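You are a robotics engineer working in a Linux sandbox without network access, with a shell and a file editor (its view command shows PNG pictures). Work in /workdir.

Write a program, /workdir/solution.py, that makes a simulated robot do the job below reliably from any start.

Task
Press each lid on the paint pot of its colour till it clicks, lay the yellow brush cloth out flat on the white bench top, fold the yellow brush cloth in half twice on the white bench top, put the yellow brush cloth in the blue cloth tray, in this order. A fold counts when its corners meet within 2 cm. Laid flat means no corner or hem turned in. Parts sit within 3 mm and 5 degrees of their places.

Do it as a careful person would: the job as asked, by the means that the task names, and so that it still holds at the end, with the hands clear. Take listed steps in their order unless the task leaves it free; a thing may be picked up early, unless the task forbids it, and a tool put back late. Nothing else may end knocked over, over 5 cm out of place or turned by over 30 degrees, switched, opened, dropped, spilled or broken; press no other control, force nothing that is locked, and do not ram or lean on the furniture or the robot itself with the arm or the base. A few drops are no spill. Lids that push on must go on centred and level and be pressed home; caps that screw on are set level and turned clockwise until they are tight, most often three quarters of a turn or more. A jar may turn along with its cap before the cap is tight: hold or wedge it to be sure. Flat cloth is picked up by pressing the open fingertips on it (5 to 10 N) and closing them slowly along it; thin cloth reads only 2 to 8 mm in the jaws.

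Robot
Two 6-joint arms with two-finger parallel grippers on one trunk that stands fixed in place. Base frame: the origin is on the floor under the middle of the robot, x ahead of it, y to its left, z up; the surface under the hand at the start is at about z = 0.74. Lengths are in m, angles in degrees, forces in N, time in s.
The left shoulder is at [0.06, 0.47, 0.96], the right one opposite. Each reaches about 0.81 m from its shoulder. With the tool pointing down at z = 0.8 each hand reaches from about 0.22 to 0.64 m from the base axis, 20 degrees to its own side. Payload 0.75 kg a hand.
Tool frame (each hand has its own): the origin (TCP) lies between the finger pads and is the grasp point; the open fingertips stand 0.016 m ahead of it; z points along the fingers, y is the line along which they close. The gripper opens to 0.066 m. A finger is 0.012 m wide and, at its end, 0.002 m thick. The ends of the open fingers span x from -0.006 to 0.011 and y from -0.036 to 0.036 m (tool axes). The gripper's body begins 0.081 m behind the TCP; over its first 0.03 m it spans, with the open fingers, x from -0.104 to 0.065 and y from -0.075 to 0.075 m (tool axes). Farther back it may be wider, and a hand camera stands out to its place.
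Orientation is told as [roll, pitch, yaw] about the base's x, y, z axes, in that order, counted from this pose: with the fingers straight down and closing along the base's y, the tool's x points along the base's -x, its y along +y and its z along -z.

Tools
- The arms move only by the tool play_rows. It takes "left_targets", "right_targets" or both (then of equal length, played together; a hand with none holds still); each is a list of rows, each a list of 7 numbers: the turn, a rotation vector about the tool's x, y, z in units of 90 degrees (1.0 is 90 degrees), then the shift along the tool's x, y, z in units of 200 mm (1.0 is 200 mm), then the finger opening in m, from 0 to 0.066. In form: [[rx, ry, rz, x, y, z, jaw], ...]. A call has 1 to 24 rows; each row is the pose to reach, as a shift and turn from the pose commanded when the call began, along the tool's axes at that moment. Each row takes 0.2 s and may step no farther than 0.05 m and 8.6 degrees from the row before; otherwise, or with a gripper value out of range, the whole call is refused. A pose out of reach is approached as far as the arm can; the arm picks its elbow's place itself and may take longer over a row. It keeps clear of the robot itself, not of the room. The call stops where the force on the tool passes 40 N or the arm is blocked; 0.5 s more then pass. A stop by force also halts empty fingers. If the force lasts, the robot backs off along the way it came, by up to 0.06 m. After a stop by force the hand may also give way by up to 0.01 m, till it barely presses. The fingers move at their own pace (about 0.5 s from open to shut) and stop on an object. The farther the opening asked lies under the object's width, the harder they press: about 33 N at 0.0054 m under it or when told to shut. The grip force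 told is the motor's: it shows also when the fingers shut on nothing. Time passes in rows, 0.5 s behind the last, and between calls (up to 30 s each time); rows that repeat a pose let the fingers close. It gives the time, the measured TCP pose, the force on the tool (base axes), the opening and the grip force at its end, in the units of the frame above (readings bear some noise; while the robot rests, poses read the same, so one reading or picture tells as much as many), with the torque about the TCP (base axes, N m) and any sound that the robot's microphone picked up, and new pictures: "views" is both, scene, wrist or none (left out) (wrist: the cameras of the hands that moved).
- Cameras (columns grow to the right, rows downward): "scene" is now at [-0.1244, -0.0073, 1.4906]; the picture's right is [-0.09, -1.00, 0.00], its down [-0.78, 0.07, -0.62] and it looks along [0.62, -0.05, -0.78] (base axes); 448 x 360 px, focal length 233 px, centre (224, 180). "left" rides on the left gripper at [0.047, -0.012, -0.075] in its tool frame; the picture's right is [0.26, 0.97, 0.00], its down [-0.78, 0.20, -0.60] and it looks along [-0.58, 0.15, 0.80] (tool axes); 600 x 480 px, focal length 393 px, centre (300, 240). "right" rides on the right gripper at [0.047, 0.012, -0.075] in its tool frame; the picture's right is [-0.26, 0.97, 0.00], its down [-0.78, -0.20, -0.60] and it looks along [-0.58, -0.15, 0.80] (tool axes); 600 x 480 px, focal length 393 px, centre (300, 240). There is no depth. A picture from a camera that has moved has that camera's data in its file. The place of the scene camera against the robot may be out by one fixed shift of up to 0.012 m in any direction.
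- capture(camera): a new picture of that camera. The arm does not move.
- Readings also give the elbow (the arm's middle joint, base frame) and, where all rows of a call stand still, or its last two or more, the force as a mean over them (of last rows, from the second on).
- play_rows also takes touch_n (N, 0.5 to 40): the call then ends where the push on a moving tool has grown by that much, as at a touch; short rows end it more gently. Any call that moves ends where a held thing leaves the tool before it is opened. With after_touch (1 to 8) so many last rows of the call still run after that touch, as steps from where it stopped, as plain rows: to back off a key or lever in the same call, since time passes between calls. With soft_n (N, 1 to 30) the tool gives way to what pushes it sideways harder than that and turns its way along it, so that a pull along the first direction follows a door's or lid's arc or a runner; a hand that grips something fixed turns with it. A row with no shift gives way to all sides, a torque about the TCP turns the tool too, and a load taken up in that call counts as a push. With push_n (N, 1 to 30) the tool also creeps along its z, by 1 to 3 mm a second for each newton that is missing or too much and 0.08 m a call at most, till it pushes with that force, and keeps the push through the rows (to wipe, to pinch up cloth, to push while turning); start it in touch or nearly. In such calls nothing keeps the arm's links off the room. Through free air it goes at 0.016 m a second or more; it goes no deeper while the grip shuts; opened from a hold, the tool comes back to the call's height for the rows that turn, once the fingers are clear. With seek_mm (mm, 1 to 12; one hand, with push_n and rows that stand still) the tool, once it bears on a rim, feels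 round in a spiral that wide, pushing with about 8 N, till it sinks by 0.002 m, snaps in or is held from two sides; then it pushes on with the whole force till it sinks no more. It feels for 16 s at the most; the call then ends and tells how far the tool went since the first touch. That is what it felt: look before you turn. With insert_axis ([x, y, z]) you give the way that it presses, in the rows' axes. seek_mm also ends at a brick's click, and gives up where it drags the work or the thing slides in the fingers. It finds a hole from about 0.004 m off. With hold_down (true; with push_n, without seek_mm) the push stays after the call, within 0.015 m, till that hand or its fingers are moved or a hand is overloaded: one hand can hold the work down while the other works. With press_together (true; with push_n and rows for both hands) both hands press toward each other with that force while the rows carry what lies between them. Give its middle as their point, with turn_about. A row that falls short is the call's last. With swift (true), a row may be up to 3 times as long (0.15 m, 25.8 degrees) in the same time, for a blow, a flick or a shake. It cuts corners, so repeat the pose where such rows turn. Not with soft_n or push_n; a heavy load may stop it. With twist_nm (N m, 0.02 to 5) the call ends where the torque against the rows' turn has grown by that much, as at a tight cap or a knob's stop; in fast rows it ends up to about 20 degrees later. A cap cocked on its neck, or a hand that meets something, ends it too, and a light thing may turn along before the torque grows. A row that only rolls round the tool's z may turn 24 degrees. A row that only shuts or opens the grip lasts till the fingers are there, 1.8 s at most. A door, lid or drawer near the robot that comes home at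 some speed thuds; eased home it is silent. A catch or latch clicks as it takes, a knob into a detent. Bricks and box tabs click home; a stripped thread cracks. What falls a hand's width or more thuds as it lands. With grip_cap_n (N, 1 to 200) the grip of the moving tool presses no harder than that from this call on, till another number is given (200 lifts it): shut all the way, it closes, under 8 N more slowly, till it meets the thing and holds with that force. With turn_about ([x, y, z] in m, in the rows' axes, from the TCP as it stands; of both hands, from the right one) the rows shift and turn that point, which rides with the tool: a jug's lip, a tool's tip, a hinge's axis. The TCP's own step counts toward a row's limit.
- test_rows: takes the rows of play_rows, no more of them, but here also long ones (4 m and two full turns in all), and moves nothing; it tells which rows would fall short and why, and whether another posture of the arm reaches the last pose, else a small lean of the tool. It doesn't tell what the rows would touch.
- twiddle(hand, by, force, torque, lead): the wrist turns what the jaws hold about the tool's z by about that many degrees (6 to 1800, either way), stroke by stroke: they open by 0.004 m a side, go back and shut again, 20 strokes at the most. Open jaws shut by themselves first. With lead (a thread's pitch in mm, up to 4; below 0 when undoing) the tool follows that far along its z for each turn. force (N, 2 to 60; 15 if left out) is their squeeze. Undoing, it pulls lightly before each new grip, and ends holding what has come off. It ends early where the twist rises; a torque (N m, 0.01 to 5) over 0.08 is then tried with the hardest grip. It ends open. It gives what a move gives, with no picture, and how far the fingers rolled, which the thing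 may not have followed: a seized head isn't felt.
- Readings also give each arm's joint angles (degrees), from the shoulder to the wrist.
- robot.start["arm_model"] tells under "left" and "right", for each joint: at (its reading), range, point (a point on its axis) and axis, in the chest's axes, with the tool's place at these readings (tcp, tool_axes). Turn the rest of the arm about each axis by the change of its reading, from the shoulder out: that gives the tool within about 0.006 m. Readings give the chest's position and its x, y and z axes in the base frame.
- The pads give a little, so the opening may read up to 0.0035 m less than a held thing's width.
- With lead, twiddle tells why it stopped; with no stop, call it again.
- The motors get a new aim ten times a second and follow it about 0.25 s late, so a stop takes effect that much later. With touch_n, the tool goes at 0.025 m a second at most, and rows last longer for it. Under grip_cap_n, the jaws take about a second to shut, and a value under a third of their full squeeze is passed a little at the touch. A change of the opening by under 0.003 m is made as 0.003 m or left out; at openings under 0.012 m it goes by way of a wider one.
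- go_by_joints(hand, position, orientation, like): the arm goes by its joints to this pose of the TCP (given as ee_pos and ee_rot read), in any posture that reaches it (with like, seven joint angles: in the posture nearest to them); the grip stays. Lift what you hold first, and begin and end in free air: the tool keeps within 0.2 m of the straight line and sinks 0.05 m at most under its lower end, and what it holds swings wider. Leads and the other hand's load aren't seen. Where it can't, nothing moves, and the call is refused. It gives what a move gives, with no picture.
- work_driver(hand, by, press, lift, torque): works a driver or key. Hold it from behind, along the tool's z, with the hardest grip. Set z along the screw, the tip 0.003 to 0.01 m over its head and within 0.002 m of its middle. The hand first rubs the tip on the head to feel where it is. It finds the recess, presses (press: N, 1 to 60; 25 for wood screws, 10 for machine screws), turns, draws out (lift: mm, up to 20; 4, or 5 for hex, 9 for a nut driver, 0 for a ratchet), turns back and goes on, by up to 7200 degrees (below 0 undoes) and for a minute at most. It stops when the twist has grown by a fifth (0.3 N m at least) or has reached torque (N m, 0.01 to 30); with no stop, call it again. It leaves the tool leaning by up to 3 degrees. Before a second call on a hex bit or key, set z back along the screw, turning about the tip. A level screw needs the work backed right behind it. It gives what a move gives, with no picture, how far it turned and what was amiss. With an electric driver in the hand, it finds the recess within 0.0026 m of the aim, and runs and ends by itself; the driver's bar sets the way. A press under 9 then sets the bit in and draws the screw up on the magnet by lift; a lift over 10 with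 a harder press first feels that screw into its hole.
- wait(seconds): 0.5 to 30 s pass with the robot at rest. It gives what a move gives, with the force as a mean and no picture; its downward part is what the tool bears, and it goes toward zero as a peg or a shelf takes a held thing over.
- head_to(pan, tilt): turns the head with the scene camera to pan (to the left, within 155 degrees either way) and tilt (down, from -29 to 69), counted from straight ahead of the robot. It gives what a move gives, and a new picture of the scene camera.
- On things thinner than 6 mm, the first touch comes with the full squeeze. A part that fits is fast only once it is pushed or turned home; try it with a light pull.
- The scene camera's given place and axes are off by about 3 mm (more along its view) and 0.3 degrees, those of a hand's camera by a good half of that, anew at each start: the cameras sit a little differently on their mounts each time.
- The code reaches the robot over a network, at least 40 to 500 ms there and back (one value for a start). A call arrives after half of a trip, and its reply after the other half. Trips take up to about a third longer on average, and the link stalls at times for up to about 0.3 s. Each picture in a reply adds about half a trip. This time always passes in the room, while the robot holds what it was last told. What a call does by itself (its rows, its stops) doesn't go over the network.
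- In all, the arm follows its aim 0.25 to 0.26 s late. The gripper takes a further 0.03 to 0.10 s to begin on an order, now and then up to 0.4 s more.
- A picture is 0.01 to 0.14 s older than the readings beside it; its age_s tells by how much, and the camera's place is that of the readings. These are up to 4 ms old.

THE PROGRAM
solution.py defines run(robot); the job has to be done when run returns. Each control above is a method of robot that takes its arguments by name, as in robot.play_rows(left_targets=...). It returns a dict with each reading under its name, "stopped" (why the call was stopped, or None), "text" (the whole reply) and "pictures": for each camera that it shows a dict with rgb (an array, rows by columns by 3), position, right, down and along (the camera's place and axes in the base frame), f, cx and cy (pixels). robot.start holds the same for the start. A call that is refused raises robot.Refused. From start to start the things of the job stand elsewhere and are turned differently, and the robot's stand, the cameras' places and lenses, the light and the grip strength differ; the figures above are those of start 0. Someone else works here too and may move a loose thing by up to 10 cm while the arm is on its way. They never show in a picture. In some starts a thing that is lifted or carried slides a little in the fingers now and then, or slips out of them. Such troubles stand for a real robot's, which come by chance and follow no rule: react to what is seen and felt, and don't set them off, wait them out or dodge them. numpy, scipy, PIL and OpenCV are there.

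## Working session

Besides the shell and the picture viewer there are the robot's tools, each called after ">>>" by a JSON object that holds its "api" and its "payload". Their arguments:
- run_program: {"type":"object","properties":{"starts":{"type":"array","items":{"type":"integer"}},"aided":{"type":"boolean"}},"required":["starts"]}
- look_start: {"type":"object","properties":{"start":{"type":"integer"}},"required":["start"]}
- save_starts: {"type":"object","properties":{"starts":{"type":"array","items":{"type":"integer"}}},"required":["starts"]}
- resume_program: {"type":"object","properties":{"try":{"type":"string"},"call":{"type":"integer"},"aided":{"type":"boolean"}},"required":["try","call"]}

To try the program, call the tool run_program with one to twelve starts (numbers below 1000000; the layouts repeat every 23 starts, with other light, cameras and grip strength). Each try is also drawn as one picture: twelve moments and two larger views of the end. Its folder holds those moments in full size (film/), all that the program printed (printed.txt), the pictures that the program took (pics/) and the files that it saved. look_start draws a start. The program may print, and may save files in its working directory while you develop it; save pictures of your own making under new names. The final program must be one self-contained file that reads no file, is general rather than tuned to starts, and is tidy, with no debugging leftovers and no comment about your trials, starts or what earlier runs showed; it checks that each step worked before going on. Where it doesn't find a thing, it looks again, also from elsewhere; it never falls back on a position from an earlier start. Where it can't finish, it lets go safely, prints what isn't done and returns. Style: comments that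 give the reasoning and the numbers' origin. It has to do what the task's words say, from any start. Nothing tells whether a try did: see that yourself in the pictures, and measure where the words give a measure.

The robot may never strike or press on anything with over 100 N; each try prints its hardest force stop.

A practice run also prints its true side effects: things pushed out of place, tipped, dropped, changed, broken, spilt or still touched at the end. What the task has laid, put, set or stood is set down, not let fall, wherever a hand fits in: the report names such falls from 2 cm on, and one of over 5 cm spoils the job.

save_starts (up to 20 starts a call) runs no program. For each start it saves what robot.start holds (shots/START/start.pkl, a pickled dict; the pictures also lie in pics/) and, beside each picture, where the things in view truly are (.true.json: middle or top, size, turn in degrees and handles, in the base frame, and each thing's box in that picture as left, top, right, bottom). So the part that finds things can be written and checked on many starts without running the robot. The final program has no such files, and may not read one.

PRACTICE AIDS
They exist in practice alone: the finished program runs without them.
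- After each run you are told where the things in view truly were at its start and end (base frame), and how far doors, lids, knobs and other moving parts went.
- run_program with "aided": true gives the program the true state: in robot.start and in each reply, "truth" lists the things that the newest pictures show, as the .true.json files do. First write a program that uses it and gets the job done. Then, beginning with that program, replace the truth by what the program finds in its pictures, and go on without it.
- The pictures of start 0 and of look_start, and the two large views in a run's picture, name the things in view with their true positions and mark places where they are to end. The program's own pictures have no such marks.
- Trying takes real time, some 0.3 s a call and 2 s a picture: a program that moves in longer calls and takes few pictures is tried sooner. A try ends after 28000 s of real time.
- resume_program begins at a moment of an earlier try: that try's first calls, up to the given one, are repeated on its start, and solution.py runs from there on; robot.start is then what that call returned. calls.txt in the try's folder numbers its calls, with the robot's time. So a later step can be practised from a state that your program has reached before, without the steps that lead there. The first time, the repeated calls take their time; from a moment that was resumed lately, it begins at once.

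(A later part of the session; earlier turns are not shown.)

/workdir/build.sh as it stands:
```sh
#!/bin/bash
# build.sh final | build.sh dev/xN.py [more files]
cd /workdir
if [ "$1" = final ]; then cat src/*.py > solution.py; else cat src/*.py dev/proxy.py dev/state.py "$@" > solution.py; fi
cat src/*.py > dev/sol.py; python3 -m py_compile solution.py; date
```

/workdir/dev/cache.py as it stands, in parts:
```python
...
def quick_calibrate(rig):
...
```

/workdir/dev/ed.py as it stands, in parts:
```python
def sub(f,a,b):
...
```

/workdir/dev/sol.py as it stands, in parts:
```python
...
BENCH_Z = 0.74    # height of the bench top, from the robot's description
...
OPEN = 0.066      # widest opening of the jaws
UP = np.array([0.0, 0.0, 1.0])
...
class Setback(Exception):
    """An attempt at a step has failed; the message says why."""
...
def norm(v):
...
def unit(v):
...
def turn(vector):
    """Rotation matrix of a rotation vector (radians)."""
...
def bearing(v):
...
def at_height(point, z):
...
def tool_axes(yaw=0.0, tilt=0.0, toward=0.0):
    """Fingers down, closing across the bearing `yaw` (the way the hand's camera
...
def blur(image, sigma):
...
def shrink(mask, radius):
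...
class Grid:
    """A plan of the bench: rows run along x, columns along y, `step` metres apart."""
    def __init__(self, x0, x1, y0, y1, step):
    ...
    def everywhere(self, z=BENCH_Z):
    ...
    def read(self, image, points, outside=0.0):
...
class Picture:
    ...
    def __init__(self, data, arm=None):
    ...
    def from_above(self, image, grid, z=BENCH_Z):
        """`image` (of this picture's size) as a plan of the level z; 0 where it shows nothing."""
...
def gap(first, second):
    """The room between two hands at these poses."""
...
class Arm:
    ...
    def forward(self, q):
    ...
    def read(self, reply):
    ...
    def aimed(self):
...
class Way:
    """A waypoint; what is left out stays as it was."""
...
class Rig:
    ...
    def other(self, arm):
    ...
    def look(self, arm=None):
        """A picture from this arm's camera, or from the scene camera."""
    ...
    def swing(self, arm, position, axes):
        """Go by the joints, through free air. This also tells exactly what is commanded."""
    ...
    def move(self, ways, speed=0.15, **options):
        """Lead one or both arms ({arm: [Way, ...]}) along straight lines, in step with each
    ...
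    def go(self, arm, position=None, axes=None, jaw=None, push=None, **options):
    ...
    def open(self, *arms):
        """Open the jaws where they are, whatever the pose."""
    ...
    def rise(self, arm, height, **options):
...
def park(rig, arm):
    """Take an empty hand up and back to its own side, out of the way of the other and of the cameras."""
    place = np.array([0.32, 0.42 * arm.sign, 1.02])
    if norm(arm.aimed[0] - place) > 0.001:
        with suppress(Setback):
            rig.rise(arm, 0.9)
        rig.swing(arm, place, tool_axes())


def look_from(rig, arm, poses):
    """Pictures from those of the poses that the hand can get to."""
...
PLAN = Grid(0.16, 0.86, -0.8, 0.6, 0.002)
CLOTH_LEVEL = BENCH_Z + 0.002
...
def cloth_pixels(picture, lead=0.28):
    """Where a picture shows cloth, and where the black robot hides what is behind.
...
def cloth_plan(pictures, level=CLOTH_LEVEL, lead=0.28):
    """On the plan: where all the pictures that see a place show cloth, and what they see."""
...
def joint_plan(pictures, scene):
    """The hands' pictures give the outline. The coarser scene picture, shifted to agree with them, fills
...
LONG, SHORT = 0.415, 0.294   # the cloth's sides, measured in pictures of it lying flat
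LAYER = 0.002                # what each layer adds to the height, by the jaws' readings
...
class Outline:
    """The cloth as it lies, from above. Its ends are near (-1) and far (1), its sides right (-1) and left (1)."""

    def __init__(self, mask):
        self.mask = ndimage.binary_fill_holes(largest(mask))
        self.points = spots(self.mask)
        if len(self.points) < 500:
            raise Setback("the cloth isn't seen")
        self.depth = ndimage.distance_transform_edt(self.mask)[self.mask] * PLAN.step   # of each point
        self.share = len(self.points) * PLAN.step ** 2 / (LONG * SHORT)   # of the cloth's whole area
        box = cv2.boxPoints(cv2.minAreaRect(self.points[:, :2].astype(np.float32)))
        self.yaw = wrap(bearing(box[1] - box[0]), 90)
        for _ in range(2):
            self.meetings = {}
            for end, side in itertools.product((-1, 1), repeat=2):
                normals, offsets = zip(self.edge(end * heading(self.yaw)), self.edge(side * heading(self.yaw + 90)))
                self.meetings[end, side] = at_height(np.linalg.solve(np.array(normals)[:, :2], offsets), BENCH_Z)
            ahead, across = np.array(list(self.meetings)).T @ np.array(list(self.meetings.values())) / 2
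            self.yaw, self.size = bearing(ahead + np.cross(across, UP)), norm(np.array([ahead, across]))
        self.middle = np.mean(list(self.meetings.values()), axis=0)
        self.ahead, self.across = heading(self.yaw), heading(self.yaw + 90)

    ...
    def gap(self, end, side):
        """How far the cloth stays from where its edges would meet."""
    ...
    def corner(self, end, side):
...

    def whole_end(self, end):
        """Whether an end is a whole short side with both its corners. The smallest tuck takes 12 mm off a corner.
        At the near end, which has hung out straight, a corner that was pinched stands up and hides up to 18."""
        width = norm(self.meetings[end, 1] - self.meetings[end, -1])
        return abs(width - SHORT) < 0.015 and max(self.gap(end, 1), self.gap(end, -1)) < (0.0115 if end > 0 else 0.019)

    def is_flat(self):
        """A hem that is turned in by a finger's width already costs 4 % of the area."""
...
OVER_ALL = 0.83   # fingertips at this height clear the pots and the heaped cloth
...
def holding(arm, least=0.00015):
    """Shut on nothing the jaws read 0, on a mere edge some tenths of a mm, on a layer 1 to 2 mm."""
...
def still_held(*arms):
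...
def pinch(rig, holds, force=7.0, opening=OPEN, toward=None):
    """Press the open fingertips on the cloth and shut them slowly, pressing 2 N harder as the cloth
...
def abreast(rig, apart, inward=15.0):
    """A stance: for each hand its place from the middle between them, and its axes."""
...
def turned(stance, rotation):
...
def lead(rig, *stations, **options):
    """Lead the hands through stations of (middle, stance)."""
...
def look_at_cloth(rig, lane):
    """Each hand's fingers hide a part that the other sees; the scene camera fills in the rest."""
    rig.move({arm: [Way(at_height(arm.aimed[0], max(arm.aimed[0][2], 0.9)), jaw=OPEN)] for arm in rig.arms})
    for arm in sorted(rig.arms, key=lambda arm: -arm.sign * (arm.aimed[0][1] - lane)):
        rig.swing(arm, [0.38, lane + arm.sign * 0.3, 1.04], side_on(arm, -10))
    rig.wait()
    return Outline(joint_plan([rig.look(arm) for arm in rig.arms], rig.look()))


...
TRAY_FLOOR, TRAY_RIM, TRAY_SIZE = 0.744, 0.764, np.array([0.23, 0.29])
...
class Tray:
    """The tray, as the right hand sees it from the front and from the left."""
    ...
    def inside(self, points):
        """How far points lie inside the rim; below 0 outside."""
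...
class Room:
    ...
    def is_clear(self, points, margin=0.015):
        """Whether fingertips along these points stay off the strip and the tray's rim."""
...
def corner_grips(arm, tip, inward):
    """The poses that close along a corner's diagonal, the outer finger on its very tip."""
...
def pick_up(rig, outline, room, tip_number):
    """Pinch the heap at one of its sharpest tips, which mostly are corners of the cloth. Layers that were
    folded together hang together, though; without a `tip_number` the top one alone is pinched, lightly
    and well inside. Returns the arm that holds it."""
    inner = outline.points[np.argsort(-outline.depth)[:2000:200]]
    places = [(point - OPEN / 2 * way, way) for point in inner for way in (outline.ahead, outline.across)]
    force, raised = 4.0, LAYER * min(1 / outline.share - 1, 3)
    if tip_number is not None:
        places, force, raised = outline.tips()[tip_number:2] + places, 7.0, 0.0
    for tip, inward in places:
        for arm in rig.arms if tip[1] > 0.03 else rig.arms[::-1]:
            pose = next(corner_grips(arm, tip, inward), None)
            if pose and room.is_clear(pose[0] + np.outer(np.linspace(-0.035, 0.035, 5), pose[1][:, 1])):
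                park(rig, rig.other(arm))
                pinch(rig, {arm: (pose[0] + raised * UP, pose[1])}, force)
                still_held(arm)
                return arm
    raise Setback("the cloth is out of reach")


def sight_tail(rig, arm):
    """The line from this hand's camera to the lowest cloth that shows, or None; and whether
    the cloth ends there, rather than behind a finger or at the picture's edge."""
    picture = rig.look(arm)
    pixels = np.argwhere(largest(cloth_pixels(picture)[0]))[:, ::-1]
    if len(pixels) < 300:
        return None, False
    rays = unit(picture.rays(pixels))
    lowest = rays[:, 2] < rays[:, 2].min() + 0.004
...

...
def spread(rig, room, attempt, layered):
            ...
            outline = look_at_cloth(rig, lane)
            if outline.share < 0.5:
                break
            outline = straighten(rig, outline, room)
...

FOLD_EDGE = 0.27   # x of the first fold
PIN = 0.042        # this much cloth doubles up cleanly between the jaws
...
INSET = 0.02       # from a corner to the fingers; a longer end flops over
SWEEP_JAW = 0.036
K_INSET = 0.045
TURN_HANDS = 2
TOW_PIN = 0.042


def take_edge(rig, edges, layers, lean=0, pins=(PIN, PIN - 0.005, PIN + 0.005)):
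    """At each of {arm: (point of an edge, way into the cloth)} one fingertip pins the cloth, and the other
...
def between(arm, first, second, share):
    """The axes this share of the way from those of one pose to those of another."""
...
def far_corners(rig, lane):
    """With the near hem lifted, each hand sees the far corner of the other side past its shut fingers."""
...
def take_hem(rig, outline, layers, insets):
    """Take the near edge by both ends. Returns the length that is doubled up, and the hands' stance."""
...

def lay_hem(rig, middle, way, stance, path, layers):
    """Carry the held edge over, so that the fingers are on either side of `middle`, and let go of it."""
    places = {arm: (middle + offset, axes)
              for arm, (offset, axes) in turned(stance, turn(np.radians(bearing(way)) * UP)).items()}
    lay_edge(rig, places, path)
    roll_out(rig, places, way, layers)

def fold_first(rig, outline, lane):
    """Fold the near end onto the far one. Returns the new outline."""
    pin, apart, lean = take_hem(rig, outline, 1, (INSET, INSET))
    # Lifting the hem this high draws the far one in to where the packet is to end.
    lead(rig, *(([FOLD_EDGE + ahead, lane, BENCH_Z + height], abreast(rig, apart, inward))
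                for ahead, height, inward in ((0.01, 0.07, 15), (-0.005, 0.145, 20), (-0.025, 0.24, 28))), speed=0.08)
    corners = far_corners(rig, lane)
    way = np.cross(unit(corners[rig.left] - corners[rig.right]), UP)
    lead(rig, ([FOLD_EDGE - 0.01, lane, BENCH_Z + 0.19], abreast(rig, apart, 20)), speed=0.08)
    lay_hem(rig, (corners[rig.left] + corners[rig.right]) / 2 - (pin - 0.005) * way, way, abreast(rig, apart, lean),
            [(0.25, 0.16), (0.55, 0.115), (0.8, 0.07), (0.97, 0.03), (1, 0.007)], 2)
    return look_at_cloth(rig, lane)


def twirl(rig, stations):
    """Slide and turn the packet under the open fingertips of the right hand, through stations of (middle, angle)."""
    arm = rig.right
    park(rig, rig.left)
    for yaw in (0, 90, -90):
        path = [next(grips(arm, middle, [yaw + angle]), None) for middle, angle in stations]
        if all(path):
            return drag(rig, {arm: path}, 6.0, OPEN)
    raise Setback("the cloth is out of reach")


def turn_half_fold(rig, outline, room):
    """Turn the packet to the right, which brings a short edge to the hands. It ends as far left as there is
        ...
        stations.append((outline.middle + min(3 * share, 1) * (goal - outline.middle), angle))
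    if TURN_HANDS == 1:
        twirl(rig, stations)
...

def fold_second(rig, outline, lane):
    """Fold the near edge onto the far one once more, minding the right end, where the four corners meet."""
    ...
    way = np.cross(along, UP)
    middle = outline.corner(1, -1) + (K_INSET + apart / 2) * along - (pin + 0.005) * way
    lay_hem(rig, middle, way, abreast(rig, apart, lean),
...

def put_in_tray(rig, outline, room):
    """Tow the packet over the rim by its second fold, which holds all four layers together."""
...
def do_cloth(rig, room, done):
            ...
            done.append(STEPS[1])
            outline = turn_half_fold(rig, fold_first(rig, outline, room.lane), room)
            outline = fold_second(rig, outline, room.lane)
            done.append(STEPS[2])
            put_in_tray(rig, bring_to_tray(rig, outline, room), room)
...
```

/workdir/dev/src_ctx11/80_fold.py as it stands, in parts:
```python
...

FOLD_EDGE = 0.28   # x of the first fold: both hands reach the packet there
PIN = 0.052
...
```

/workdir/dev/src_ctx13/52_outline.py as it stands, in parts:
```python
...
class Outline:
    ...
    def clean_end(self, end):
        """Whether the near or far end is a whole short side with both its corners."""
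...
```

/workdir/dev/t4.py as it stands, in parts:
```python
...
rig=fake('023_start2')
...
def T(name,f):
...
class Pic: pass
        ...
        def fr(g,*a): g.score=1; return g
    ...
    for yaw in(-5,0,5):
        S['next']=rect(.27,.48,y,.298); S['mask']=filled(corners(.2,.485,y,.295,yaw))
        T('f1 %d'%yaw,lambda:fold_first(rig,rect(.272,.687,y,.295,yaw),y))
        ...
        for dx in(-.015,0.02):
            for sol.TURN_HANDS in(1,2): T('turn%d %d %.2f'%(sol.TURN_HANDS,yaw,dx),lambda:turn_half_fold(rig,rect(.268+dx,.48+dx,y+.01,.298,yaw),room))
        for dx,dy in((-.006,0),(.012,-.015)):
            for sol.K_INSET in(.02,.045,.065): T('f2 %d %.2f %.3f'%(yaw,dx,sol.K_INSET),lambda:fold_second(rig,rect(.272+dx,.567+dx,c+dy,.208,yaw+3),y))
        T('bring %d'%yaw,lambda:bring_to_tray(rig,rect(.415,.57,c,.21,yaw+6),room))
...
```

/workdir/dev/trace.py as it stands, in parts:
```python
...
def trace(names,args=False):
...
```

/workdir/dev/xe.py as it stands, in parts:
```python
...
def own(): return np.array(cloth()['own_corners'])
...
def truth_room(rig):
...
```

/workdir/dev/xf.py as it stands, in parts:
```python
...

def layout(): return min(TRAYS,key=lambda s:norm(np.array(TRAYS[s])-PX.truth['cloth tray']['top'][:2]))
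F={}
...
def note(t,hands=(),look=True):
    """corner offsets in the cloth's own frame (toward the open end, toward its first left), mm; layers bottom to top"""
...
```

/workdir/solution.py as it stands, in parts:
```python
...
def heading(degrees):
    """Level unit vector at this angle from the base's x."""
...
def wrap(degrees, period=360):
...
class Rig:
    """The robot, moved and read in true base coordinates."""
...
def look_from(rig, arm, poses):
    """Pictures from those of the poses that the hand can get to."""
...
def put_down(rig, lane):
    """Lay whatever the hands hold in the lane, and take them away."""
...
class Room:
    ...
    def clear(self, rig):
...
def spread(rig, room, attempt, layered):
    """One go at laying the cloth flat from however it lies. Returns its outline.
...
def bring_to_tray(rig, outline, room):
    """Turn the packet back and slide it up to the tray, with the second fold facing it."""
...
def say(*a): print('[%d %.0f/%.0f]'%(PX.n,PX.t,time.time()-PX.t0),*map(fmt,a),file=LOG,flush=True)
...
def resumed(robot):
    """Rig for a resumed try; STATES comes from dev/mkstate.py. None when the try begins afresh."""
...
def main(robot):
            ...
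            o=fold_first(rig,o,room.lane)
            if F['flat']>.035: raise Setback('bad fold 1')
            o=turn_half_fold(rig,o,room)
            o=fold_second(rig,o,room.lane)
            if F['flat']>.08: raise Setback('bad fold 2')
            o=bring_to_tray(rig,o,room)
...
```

View /workdir/dev/a.png

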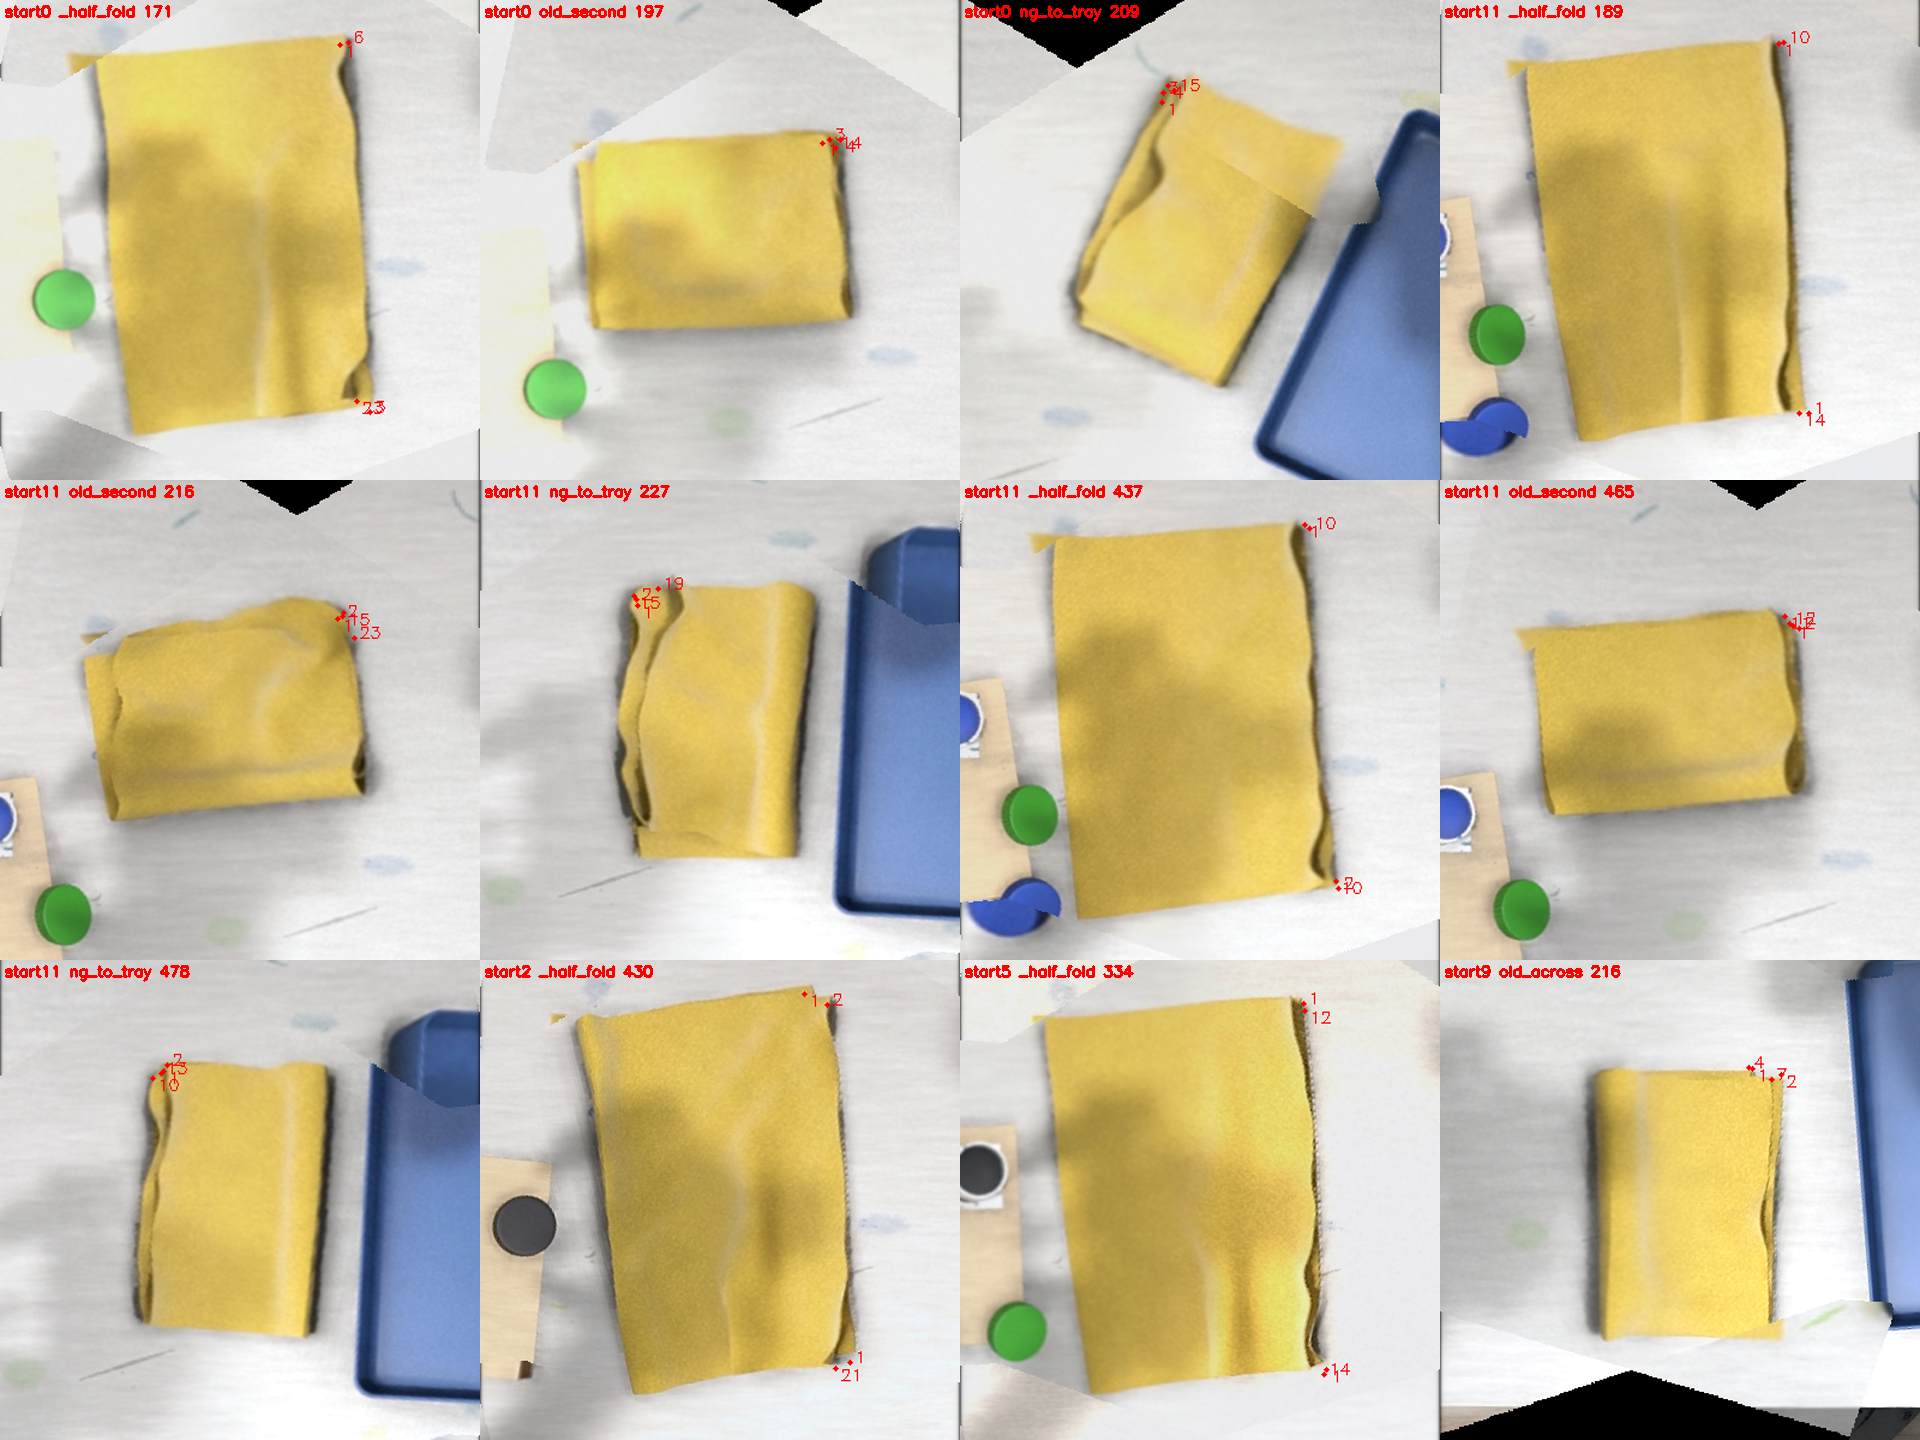

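```bash
cd /workdir; grep -n "look_from\|park(" src/*.py | cut -c1-140; grep -n "clean\|\.chord\|\.width(\|\.border" src/*.py dev/x[ef].py dev/t4.py| cut -c1-170; sed -n 1,208p src/40_lids.py
```

```text
src/20_calib.py:104:def park(rig, arm):
src/20_calib.py:113:def look_from(rig, arm, poses):
src/20_calib.py:130:        park(rig, arm)
src/20_calib.py:137:                pictures += look_from(rig, arm, [(position, axes)])
src/20_calib.py:138:            park(rig, arm)
src/30_round.py:157:    return look_from(rig, rig.left, [([x + abs(aside), y + aside, 0.98], tool_axes(yaw)) for (x, y), yaw in SURVEY])
src/40_lids.py:208:    park(rig, arm)
src/55_hold.py:144:            park(rig, rig.other(arm))
src/55_hold.py:153:            park(rig, arm)
src/57_room.py:24:                park(rig, rig.right)
src/57_room.py:26:        park(rig, rig.right)
src/57_room.py:37:        park(rig, rig.left)
src/57_room.py:46:            park(rig, hand)
src/57_room.py:51:            self.pictures += look_from(rig, arm, [(middle - 0.19 * heading(yaw), tool_axes(yaw, -10, yaw)) for yaw in yaws
src/57_room.py:105:        park(rig, rig.right)
src/57_room.py:116:        park(rig, arm)
src/60_unfold.py:33:                park(rig, rig.other(arm))
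src/60_unfold.py:134:    park(rig, holder)
src/80_fold.py:122:    park(rig, rig.left)
src/80_fold.py:175:    park(rig, rig.left)
src/70_flat.py:92:        if outline.clean_end(-1) or not outline.clean_end(1):
src/70_flat.py:114:            if outline.is_flat() or not relays_left or outline.width(-1) < SHORT - 0.04:
src/80_fold.py:6:PIN = 0.042        # this much cloth doubles up cleanly between the jaws
src/80_fold.py:177:    back, edge = outline.chord(outline.middle, way, 0.06)
src/80_fold.py:188:    if room.tray.inside(packet.border).min() < 0 or abs(packet.share / outline.share - 1) > 0.2:
dev/xe.py:17:    say('OUT',PX.tag,'share %.2f'%o.share,(o.size*1000).round(),'yaw %.0f'%o.yaw,''.join(str(int(c.clean)) for c in o.corners.values()),'FLAT' if o.is_flat()


# ---------------------------------------------------------------- the lids

OVER_POTS = 0.825    # fingertips this high clear the pots and the crumpled cloth
GRIP_DEPTH = 0.0075  # the fingertips reach this far down a lid's 11 mm side


def upright_to(axis):
    """The shortest rotation that takes the vertical to `axis`."""
    across = np.cross(UP, axis)
    return turn(unit(across) * np.arcsin(min(norm(across), 1.0)))


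def look_aslant(rig, arm, target, yaws, height=OVER_POTS):
    """A picture of `target` from 40 degrees off the vertical, where a lean shows well;
    looking along the first of `yaws` that the arm can."""
    for yaw in yaws:
        position, axes = target + 0.07 * UP - 0.09 * heading(yaw), tool_axes(yaw)
        if arm.can(position, axes):
            rig.travel(arm, position, axes, height, OPEN)
            return [rig.look(arm)]
    return []


def measure_lid(rig, arm, colour, guess):
    """The lid near `guess`, from two sides; None if it isn't there."""
    out = arm.outward(guess.top)
    pictures = look_aslant(rig, arm, guess.top, out + np.array([10, 40, 70, 100]))
    pictures += look_aslant(rig, arm, guess.top, out - np.array([60, 40, 90, 20]))
    lid = find_round(guess, pictures) if pictures else guess
    return lid if pictures and lid.score > GOOD_FIT and lid.may_be(colour, pictures) else None


def placing_hold(arm, pot, others):
    """The yaw for setting a lid on this pot, with the fingers clear of its neighbours, and how
    the hand has to lean from the lid's axis (about the closing line) to reach that far."""
    out = arm.outward(pot.top)
    for lean in range(0, 41, 5):
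        for yaw in sorted(out + np.arange(-100, 101, 10), key=lambda yaw: -finger_room(pot, yaw, others, 0.06)):
            hold = turn(np.radians(lean) * heading(-90))
            axes = upright_to(pot.axis) @ turn(np.radians(yaw) * UP) @ hold @ FINGERS_DOWN
            # The pot is looked at from 10 cm back, with the lid in hand.
            if all(arm.can(pot.top + up * UP - back * heading(yaw), axes) for back, up in ((-0.008, 0), (0.1, 0.04))):
                return yaw, hold
    raise Setback("a pot is out of reach")


def finger_room(thing, yaw, others, enough):
    """How far the open fingers round `thing` stay from the middles of the others."""
    fingers = thing.top + np.outer([-0.045, -0.03, 0.03, 0.045], heading(yaw + 90))
    return min([enough] + [norm((fingers - other.top)[:, :2]).min() for other in others
                           if norm((other.top - thing.top)[:2]) > 0.02])


def grip_lid(rig, arm, lid, hold, near_yaw, others, lift):
    """Grip the lid, as square to its own axis as the arm can, and lift it by `lift`.
    Returns the lid's axis in the tool's axes, or None if it isn't held."""
    choices = sorted(near_yaw + np.arange(-90, 91, 10),
                     key=lambda yaw: abs(yaw - near_yaw) * 1e-5 - finger_room(lid, yaw, others, 0.04))
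    for share, yaw in itertools.product((1, 0.5, 0), choices):
        axis = unit(UP + share * (lid.axis - UP))
        axes = upright_to(axis) @ turn(np.radians(yaw) * UP) @ hold @ FINGERS_DOWN
        if arm.can(lid.top - GRIP_DEPTH * axis, axes):
            break
    else:
        raise Setback("a lid is out of reach")
    rig.travel(arm, lid.top + 0.03 * axis, axes, OVER_POTS, OPEN)
    # A last look from right above: it may have been moved meanwhile.
    picture = rig.look(arm)
    lid = fit_round(centre_round(lid, [picture], 0.004), [picture], [0.004, 0.004, 0.0005, 0.02, 0.02])
    if lid.score < GOOD_FIT:
        return None
    rig.go(arm, lid.top + 0.006 * axis, jaw=0.06, speed=0.08)
    rig.settle(arm)
    rig.go(arm, lid.top - GRIP_DEPTH * axis, speed=0.04)
    # Closing 10 mm under its width gives the full squeeze.
    rig.move({arm: [Way(jaw=0.048), Way(jaw=0.035)]}, speed=0.05)
    if holds_lid(arm):
        rig.shift(arm, lift * axis, speed=0.05)
    if not holds_lid(arm):
        return let_go(rig, arm)
    return unit(axes.T @ lid.axis * [1, 0, 1])   # the pads square it to the closing line


def holds_lid(arm):
    return arm.jaw < 0.04 and abs(arm.width - 2 * LID[0]) < 0.003


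def let_go(rig, arm):
    rig.move({arm: [Way(jaw=0.05), Way(jaw=0.06), Way(arm.aimed[0] - 0.02 * arm.aimed[1][:, 2])]}, speed=0.05)


def lid_in_hand(picture, gripped):
    """The held lid's top and axis, in the tool's axes from the fingertips; None if it doesn't show."""
    axis = picture.tool @ gripped
    guess = Round(LID, picture.tip + GRIP_DEPTH * axis, axis)
    lid = fit_round(centre_round(guess, [picture], 0.005), [picture], [0.004, 0.004, 0.003, 0.1, 0.1])
    if lid.score < GOOD_FIT + 0.05:
        lid = max(lid, find_round(guess, [picture]), key=lambda fit: fit.score)
    return (picture.tool.T @ (lid.top - picture.tip), picture.tool.T @ lid.axis) if lid.score > GOOD_FIT - 0.1 else None


def set_lid(rig, arm, colour, pot, yaw, hold, gripped):
    """Carry the held lid to its pot and leave it there. Returns the pot as measured, or None
    if the lid was lost or the pot wasn't where it had been."""
    axes = upright_to(pot.axis) @ turn(np.radians(yaw) * UP) @ hold @ FINGERS_DOWN
    pictures = []
    # From these places the camera sees the whole pot past the lid.
    for back, up in ((0.1, 0.04), (0.08, 0.022)):
        rig.travel(arm, pot.top + up * UP - back * heading(yaw), axes, pot.top[2] + 0.022, speed=0.1)
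        if not holds_lid(arm):
            return None
        pictures.append(rig.look(arm))
    pot = find_round(pot, pictures)
    if pot.score < GOOD_FIT or not pot.may_be(colour, pictures):
        return None
    # Aim, then look at the lid again just over the rim: it may have slid in the fingers.
    for gap in (0.008, 0.002):
        held = lid_in_hand(pictures[-1], gripped)
        if held is None or not holds_lid(arm):
            return None
        top, axis = held
        across = np.cross(axes @ axis, pot.axis)
        axes = turn(unit(across) * np.arcsin(norm(across))) @ axes
        seat = pot.top - axes @ top
        rig.go(arm, seat + (LID_HEIGHT + gap) * pot.axis, axes, speed=0.08)
        if gap > 0.005:
            pictures.append(rig.look(arm))
    rig.settle(arm, within=0.0005)
    # Stop 2 mm short of where it rests, so that it can't snap unheard between two calls.
    rig.go(arm, seat + (LID_SINK + 0.003) * pot.axis, speed=0.015)
    let_go(rig, arm)
    return pot


def press_lid(rig, arm, lid, yaw, force):
    """Press on the middle of the lid with the nearly shut fingertips, straight down, so that
    the strip doesn't slide. It is all one call, for only then is the snap reported."""
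    rig.travel(arm, lid.top + 0.012 * UP, tool_axes(yaw), lid.top[2] + 0.02, 0.014, speed=0.1)
    rig.settle(arm)
    rig.go(arm, lid.top, speed=0.03)
    rig.move({arm: [Way(push=-force * UP), Way(), Way(), Way(push=-force / 2 * UP)]})
    rig.move({arm: [Way(push=0 * UP), Way(lid.top + 0.02 * UP)]}, speed=0.04)


def lid_on_pot(rig, arm, pot, yaw):
    """The lid that lies on this pot, or None."""
    pictures = look_aslant(rig, arm, pot.top, yaw + np.array([0, 20, -20, 40, -40]))
    lid = find_round(Round(LID, pot.top + (LID_SINK + 0.003) * pot.axis, pot.axis), pictures, 0.008)
    return lid if lid.score > GOOD_FIT else None


def close_pot(rig, arm, colour, lid, pots, others):
    """One attempt; the pot's place is brought up to date. Returns whether the lid is home,
    and else the lid if it is known where it lies."""
    yaw, hold = placing_hold(arm, pots[colour], others)
    lid = measure_lid(rig, arm, colour, lid)
    gripped = lid and grip_lid(rig, arm, lid, hold, yaw, others, 0.015)
    if gripped is None:
        return False, None
    home = arm.aimed
    rig.heard = ""
    try:
        pot = set_lid(rig, arm, colour, pots[colour], yaw, hold, gripped)
    except Setback:
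        pot = None
    if pot is None:
        if holds_lid(arm):   # put it back before looking round
            rig.travel(arm, *home, RIM_LEVEL + 0.022, speed=0.1)
            rig.shift(arm, 0.0145 * home[1][:, 2], speed=0.03)
        let_go(rig, arm)
        return False, None
    pots[colour] = pot
    # Such lids take about 15 N; the soft arm loses some 5 N as the lid sinks.
    for force in (28, 34, None):
        if "snap" in rig.heard:
            return True, None
        lid = lid_on_pot(rig, arm, pot, yaw)
        if lid is None or norm(np.cross(lid.top - pot.top, pot.axis)) > 0.009:
            return False, lid
        if force:
            press_lid(rig, arm, lid, yaw, force)
    # No snap was heard. If it lies level and low after two such presses, it is home all the same.
    low = (lid.top - pot.top) @ pot.axis < LID_SINK + 0.0015
    return bool(low and lid.axis @ pot.axis > np.cos(np.radians(5))), lid


def close_pots(rig, lids, pots):
    arm = rig.left
    for colour in COLOURS:
        for attempt in range(6):
            if colour in lids and colour in pots:
                others = [*lids.values(), *pots.values()]
                try:
                    done, lid = close_pot(rig, arm, colour, lids.pop(colour), pots, others)
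                except Setback:
                    done, lid = False, let_go(rig, arm)
                if done:
                    break
                if lid is not None:
                    lids[colour] = lid
                    continue
            lids, found = lids_and_pots(survey(rig, (0.0, -0.06, 0.04)[attempt % 3]))
            pots.update({name: pot for name, pot in found.items() if COLOURS.index(name) >= COLOURS.index(colour)})
        else:
            raise Setback(f"the {colour} lid isn't on its pot")
    park(rig, arm)
```

```bash
cd /workdir; cat > /tmp/e.py <<'EOF'
import sys; sys.path.insert(0,'dev')
from ed import *
sub('src/20_calib.py','''            rig.rise(arm, 0.9)
        rig.swing(arm, place, tool_axes())
''','''            rig.rise(arm, 0.9)
        rig.swing(arm, place, tool_axes())
    if arm.jaw < OPEN:
        rig.open(arm)
''')
f='src/52_outline.py'
sub(f,'''    def __init__(self, mask):
''','''    def __init__(self, mask, pictures=()):
        self.pictures = pictures
''')
sub(f,'''    def whole_end(self, end):''','''    def seams(self):
        """The area (mm2) of sharp shading more than 14 mm inside the outline. The weave and the hands' soft
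        shadows stay under 3 % in this band; the edge of a layer that is short or turned back doesn't."""
        x, y, _ = self.middle
        grid = Grid(x - 0.2, x + 0.2, y - 0.2, y + 0.2, 0.001)
        sharp = np.zeros(grid.shape, bool)
        for picture in self.pictures:
            light = picture.from_above(np.log(picture.rgb[..., :2].mean(2) + 10), grid, CLOTH_LEVEL + 2 * LAYER)
            cloth = picture.from_above(cloth_pixels(picture, 0.1)[0], grid, CLOTH_LEVEL + 2 * LAYER) > 0.99
            sharp |= (abs(blur(light, 1.2) - blur(light, 3)) > 0.03) & shrink(cloth, 7)
        return int((sharp & (PLAN.read(shrink(self.mask, 7), grid.everywhere()) > 0.5)).sum())

    def width(self, end):
        return norm(self.corner(end, 1) - self.corner(end, -1))

    def whole_end(self, end):''')
sub(f,'''        width = norm(self.meetings[end, 1] - self.meetings[end, -1])
        return abs(width - SHORT) < 0.015 and max(self.gap(end, 1), self.gap(end, -1)) < (0.0115 if end > 0 else 0.019)
''','''        gap = max(self.gap(end, 1), self.gap(end, -1))
        return abs(self.width(end) - SHORT) < 0.017 and gap < (0.0115 if end > 0 else 0.019)
''')
sub('src/55_hold.py','''    return Outline(joint_plan([rig.look(arm) for arm in rig.arms], rig.look()))''','''    pictures = [rig.look(arm) for arm in rig.arms]
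    return Outline(joint_plan(pictures, rig.look()), pictures)''')
f='src/70_flat.py'
sub(f,'if outline.clean_end(-1) or not outline.clean_end(1):','if outline.is_flat() or not outline.whole_end(1):')
sub(f,'''            if outline.share < 0.5:
''','''            if outline.share < 0.72:   # a flap this wide doesn't hang out
''')
f='src/60_unfold.py'
between(f,'    for tip, inward in places:\n','def sight_tail','''    holds = ((arm, pose) for tip, inward in places for arm in (rig.arms if tip[1] > 0.03 else rig.arms[::-1])
             for pose in itertools.islice(corner_grips(arm, tip, inward), 1)
             if room.is_clear(pose[0] + np.outer(np.linspace(-0.035, 0.035, 5), pose[1][:, 1])))
    for arm, (position, axes) in itertools.islice(holds, 4):
        park(rig, rig.other(arm))
        pinch(rig, {arm: (position + raised * UP, axes)}, force)
        if holding(arm):
            return arm
    raise Setback("the cloth can't be pinched up")


''')
f='src/80_fold.py'
sub(f,'''K_INSET = 0.045
TURN_HANDS = 2
TOW_PIN = 0.042
''','''K_INSET = 0.055
''')
sub(f,'FOLD_EDGE = 0.27   # x of the first fold','FOLD_EDGE = 0.28   # x of the first fold')
between(f,'def fold_first','def twirl','''def fold_first(rig, outline, lane):
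    """Fold the near end onto the far one. Returns the new outline."""
    pin, apart, lean = take_hem(rig, outline, 1, (INSET, INSET))
    # Lifting the hem this high draws the far one in to where the packet is to end.
    lead(rig, *(([FOLD_EDGE + ahead, lane, BENCH_Z + height], abreast(rig, apart, inward))
                for ahead, height, inward in ((0.005, 0.07, 15), (-0.005, 0.145, 20), (-0.007, 0.24, 28))), speed=0.08)
    corners = far_corners(rig, lane)
    far, way = (corners[rig.left] + corners[rig.right]) / 2, np.cross(unit(corners[rig.left] - corners[rig.right]), UP)
    # The hem goes over low, so that the fold forms behind its place and is rolled forward. One that
    # forms ahead of it stays there and leaves the top too long.
    lead(rig, (far - (LONG / 2 + 0.01) * way + 0.15 * UP, facing_along(abreast(rig, apart, 20), way)), speed=0.08)
    lay_hem(rig, far - (pin - 0.005) * way, way, abreast(rig, apart, lean),
            [(0.17, 0.12), (0.47, 0.098), (0.75, 0.058), (0.91, 0.025), (1, 0.007)], 2)
    return look_at_cloth(rig, lane)


def check_fold(outline, size, seams):
    """A top layer that is 2 cm too long or too short makes the packet 1 cm longer, and one that is turned back shows."""
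    excess = outline.size - size
    if excess.max() > 0.0065 or excess.min() < -0.01 or outline.seams() > seams:
        raise Setback("the corners of a fold don't meet")


''')
sub(f,'''    places = {arm: (middle + offset, axes)
              for arm, (offset, axes) in turned(stance, turn(np.radians(bearing(way)) * UP)).items()}
''','''    places = {arm: (middle + offset, axes) for arm, (offset, axes) in facing_along(stance, way).items()}
''')
sub(f,'def lay_hem(','''def facing_along(stance, way):
    return turned(stance, turn(np.radians(bearing(way)) * UP))


def lay_hem(''')
between(f,'    if TURN_HANDS == 1:','def fold_second','''    twirl(rig, stations)
    return look_at_cloth(rig, room.lane)


''')
sub(f,'- (pin + 0.005) * way','- pin * way')
between(f,'def put_in_tray','','''def tow(rig, end, way):
    arm, axes = rig.right, tool_axes(bearing(way) + 90)
    rig.move({arm: [Way(at_height(arm.aimed[0] + 0.02 * way, TRAY_RIM + 0.025)), Way(at_height(end - 0.03 * way, TRAY_RIM + 0.025), axes),
                    Way(at_height(end, TRAY_FLOOR + 5 * LAYER))]}, speed=0.06)


def let_go_in_tray(rig, way):
    """Open toward the fold."""
    arm = rig.right
    rig.go(arm, arm.aimed[0] + 0.025 * way, jaw=0.05, speed=0.04)
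    rig.rise(arm, OVER_ALL)


def put_in_tray(rig, outline, room):
    """Tow the packet over the rim by its second fold, which holds all four layers together."""
    arm, tray = rig.right, room.tray
    park(rig, rig.left)
    take_edge(rig, {arm: ((outline.corner(1, -1) + outline.corner(-1, -1)) / 2, outline.across)}, 4, pins=(0.03, 0.036, 0.042))
    # The fold stands up between the jaws, which takes 2 cm off the packet's width.
    tow(rig, tray.middle + (SHORT / 4 - 0.025) * tray.rightward, tray.rightward)
    still_held(arm)
    let_go_in_tray(rig, tray.rightward)
    room.tray = Tray(rig)
    packet = Outline(cloth_plan(room.tray.pictures, TRAY_FLOOR + 0.006)[0], room.tray.pictures)
    if room.tray.inside(packet.points).min() < 0 or abs(packet.share / outline.share - 1) > 0.2:
        raise Setback("the cloth doesn't lie folded in the tray")
''')
sub('src/90_run.py','''            outline = turn_half_fold(rig, fold_first(rig, outline, room.lane), room)
            outline = fold_second(rig, outline, room.lane)
''','''            outline = fold_first(rig, outline, room.lane)
            check_fold(outline, (LONG / 2 - 0.002, SHORT + 0.002), 80)
            outline = fold_second(rig, turn_half_fold(rig, outline, room), room.lane)
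            check_fold(outline, (SHORT / 2 + 0.002, LONG / 2), 400)
''')
sub('dev/xe.py',"''.join(str(int(c.clean)) for c in o.corners.values())","'gaps '+' '.join('%.0f'%(o.gap(*k)*1000) for k in o.meetings),*(['seams',o.seams()] if re.search('fold|bring',fr.name) else [])")
sub('dev/t4.py',"for sol.TURN_HANDS in(1,2): T('turn%d %d %.2f'%(sol.TURN_HANDS,yaw,dx),","T('turn %d %.2f'%(yaw,dx),")
sub('dev/t4.py',"for sol.K_INSET in(.02,.045,.065)","for sol.K_INSET in(.045,.065)")
sub('dev/t4.py',"corners(.2,.485,y,.295,yaw)","corners(.2,.49,y,.295,yaw)")
EOF
python3 /tmp/e.py && ./build.sh final && cd dev && python3 undef.py sol.py; python3 t4.py 0 1 2 5 6 8 9 11 12 14 15 16 20 22
```

```text
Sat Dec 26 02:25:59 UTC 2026
unused: ['run']
long lines: [316, 879, 1489, 2038, 2061, 2089, 2104]
0 | lane -0.085 left 0.101 | strip | [0. 0. 0.] | push 0.027 | edge p22 g0.089 b0.765 | edge p23 g0.086 b0.765 | edge p22 g0.080 b0.765
1 | lane -0.085 left 0.110 | strip | [0. 0. 0.] | push 0.069
2 | lane -0.085 left 0.096 | strip | [0. 0. 0.]
5 | lane -0.085 left 0.099 | strip | [0. 0. 0.]
6 | lane -0.085 left 0.106 | strip | [0. 0. 0.]
8 | lane -0.085 left 0.103 | strip | [0. 0. 0.] | push 0.110
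9 | lane -0.085 left 0.130 | strip | [0. 0. 0.] | push 0.020
11 | lane -0.085 left 0.096 | strip | [0. 0. 0.]
12 | lane -0.085 left 0.114 | strip | [0. 0. 0.] | push 0.046
14 | lane -0.085 left 0.116 | strip | [0. 0. 0.]
15 | lane -0.085 left 0.104 | strip | [0. 0. 0.] | push 0.041
16 | lane -0.085 left 0.095 | strip | [0. 0. 0.]
20 | lane -0.085 left 0.170 | strip | [0. 0. 0.] | push 0.132
22 | lane -0.085 left 0.110 | strip | [0. 0. 0.]
```

```bash
cd /workdir; cat > dev/xt.py <<'EOF'
V={'tow':'low'}
def tow(rig,end,way):
    arm,axes=rig.right,tool_axes(bearing(way)+90); s=arm.aimed[0]; v=V['tow']; D=(end-s)@way
    def at(d,h,tilt=0): return Way(at_height(end-d*way,BENCH_Z+h),turn(np.radians(tilt)*np.cross(way,UP))@axes)
    if v=='low': W=[at(D-.02,.049),at(D-.07,.049),at(D-.12,.049),at(D-.16,.049),at(.03,.049),at(0,.014)]
    if v=='lower': W=[at(D-.025,.035),at(D-.07,.035),at(D-.1,.02),at(D-.16,.014),at(.03,.014),at(0,.014)]
    if v=='high': W=[at(D,.08),at(D-.01,.175),at(.135,.175),at(.11,.125),at(.05,.085),at(0,.014)]
    if v=='mid': W=[at(D-.02,.06),at(D-.06,.1),at(D-.12,.1),at(.06,.1),at(.03,.06),at(0,.014)]
    note('pinched',look=True)
    for k,w in enumerate(W):
        rig.move({arm:[w]},speed=.06); note('tow%d'%k,[arm] if k==5 else [])
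_lg=let_go_in_tray
def let_go_in_tray(rig,way): _lg(rig,way); note('opened',[rig.right])
def close_up(rig,room):
    """the corner where the four meet, from the open side and from above"""
    arm=rig.right; k=own().mean(0); yaw=bearing(room.tray.rightward); PX.tag='close'
    look_from(rig,arm,[(k-.13*heading(yaw)+.1*UP-.03*heading(yaw+90),tool_axes(yaw)),(k+.12*UP+.03*heading(yaw)-.04*heading(yaw+90),tool_axes(yaw+90,-25,yaw+90))]); PX.tag=''
EOF
cat > dev/x23.py <<'EOF'
trace('')
_pu=pick_up
def pick_up(rig,outline,room,n):
    a=_pu(rig,outline,room,n); say('PICK',n,'share %.2f'%outline.share,'w %.1f'%(a.width*1000)); return a
def passes(*a):
    try: check_fold(*a); say('CHECK ok')
    except Setback: pass
def again(rig):
    room=truth_room(rig); o=look_at_cloth(rig,room.lane-.08); t=PX.truth['cloth tray']
    room.tray=Tray.__new__(Tray); room.tray.middle=np.array(t['top']); room.tray.rightward=heading(wrap(t['yaw']-90,180)-90)
    F.update(I=list(np.argsort(own()[:,2])),stage=2,rot=o.yaw); note('begin',look=False); return room,o
def main(robot):
    global K_INSET
    rig=resumed(robot)
    if rig:
        room,o=again(rig); V['tow']='low'
        try: put_in_tray(rig,o,room)
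        finally: note('in tray'); close_up(rig,room)
        return
    CAP[0]=2600
    rig=Rig(robot); quick_calibrate(rig); room=truth_room(rig); k=[0,1,2,5,6,9,11,12,14,15,16,22].index(layout()); cycle=0; layered=False
    for attempt in range(20):
        n=k+5*cycle
        K_INSET=(.045,.065)[n%2]; V['tow']=('low','high','lower')[n//2%3]
        try:
            was,layered=layered,False
            room.clear(rig); o=spread(rig,room,attempt,was); layered=True
            cycle+=1; say('VARIANT',layout(),'K',K_INSET,V['tow'])
            o=fold_first(rig,o,room.lane); passes(o,(LONG/2-.002,SHORT+.002),80)
            if F['flat']>.03: raise Setback('bad fold 1')
            o=turn_half_fold(rig,o,room)
            o=fold_second(rig,o,room.lane); passes(o,(SHORT/2+.002,LONG/2),400)
            if F['flat']>.05: raise Setback('bad fold 2')
            o=bring_to_tray(rig,o,room)
            try: put_in_tray(rig,o,room)
            finally: note('in tray'); close_up(rig,room)
        except Setback: pass
        except robot.Refused as e: say('REFUSED',e)
        put_down(rig,room.lane)
EOF
python3 dev/mkstate.py 030_start0:209 && ./build.sh dev/trace.py dev/cache.py dev/xe.py dev/xf.py dev/xt.py dev/x23.py && python3 dev/undef.py solution.py | cut -c1-300; grep -n '"cloth tray"' -A12 shots/0/pics/000_scene.true.json | head -5; sed -n '208,211p' runs/030_start0/calls.txt
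```

```text
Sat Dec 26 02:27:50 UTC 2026
unused: ['JOB', 'builtins', 'os', 'tag', 'truth_line']
long lines: [316, 879, 1489, 2038, 2061, 2089, 2104, 2167, 2180, 2183, 2189, 2196, 2197, 2198, 2205, 2233, 2235, 2255, 2279, 2282, 2283, 2290, 2314, 2319, 2327, 2338, 2341, 2344, 2350, 2385, 2395, 2406]
1:{"time_s": 0.0, "things": [{"name": "paint pot strip", "centre": [0.441, 0.382, 0.765], "size": [0.232, 0.05, 0.034], "yaw": -73.0, "tilt": 4, "foot_top_z": [0.74, 0.791], "box": [79, 175, 143, 207]}, {"name": "blue pot lid", "centre": [0.354, 0.2, 0.754], "size": [0.046, 0.046, 0.011], "yaw": 95.0, "tilt": 0, "foot_top_z": [0.749, 0.76], "box": [151, 201, 164, 213]}, {"name": "green pot lid", "centre": [0.365, 0.109, 0.754], "size": [0.046, 0.046, 0.011], "yaw": -119.0, "tilt": 0, "foot_top_z": [0.749, 0.76], "box": [176, 196, 189, 208]}, {"name": "red pot lid", "centre": [0.316, 0.373, 0.751], "size": [0.046, 0.046, 0.011], "yaw": 53.0, "tilt": 16, "foot_top_z": [0.737, 0.765], "box": [100, 214, 114, 227]}, {"name": "black pot lid", "centre": [0.347, 0.267, 0.754], "size": [0.046, 0.046, 0.011], "yaw": 95.0, "tilt": 0, "foot_top_z": [0.749, 0.76], "box": [131, 204, 145, 216]}, {"name": "yellow brush cloth", "centre": [0.495, -0.048, 0.763], "corners": [[0.397, -0.015, 0.764], [0.417, -0.129, 0.741], [0.566, -0.107, 0.763], [0.587, 0.026, 0.747]], "top_z": 0.812, "own_corners": [[0.417, -0.129, 0.741], [0.49, -0.067, 0.741], [0.587, 0.026, 0.747], [0.415, -0.086, 0.757]], "lies_open": 0.22, "box": [197, 152, 243, 192]}, {"name": "white bench top", "top": [0.6, -0.23, 0.74], "size": [1.26, 0.779], "yaw": -90.0}, {"name": "cloth tray", "top": [0.457, -0.447, 0.744], "size": [0.224, 0.284], "yaw": -116.0}, {"name": "paint pot board", "centre": [0.395, 0.238, 0.744], "size": [0.26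, 0.17, 0.009], "yaw": -85.0, "tilt": 0, "foot_top_z": [0.74, 0.749], "box": [111, 177, 185, 225]}]}
208 408.0 s capture
209 408.4 s capture
210 411.1 s go_by_joints
211 416.8 s play_rows
```

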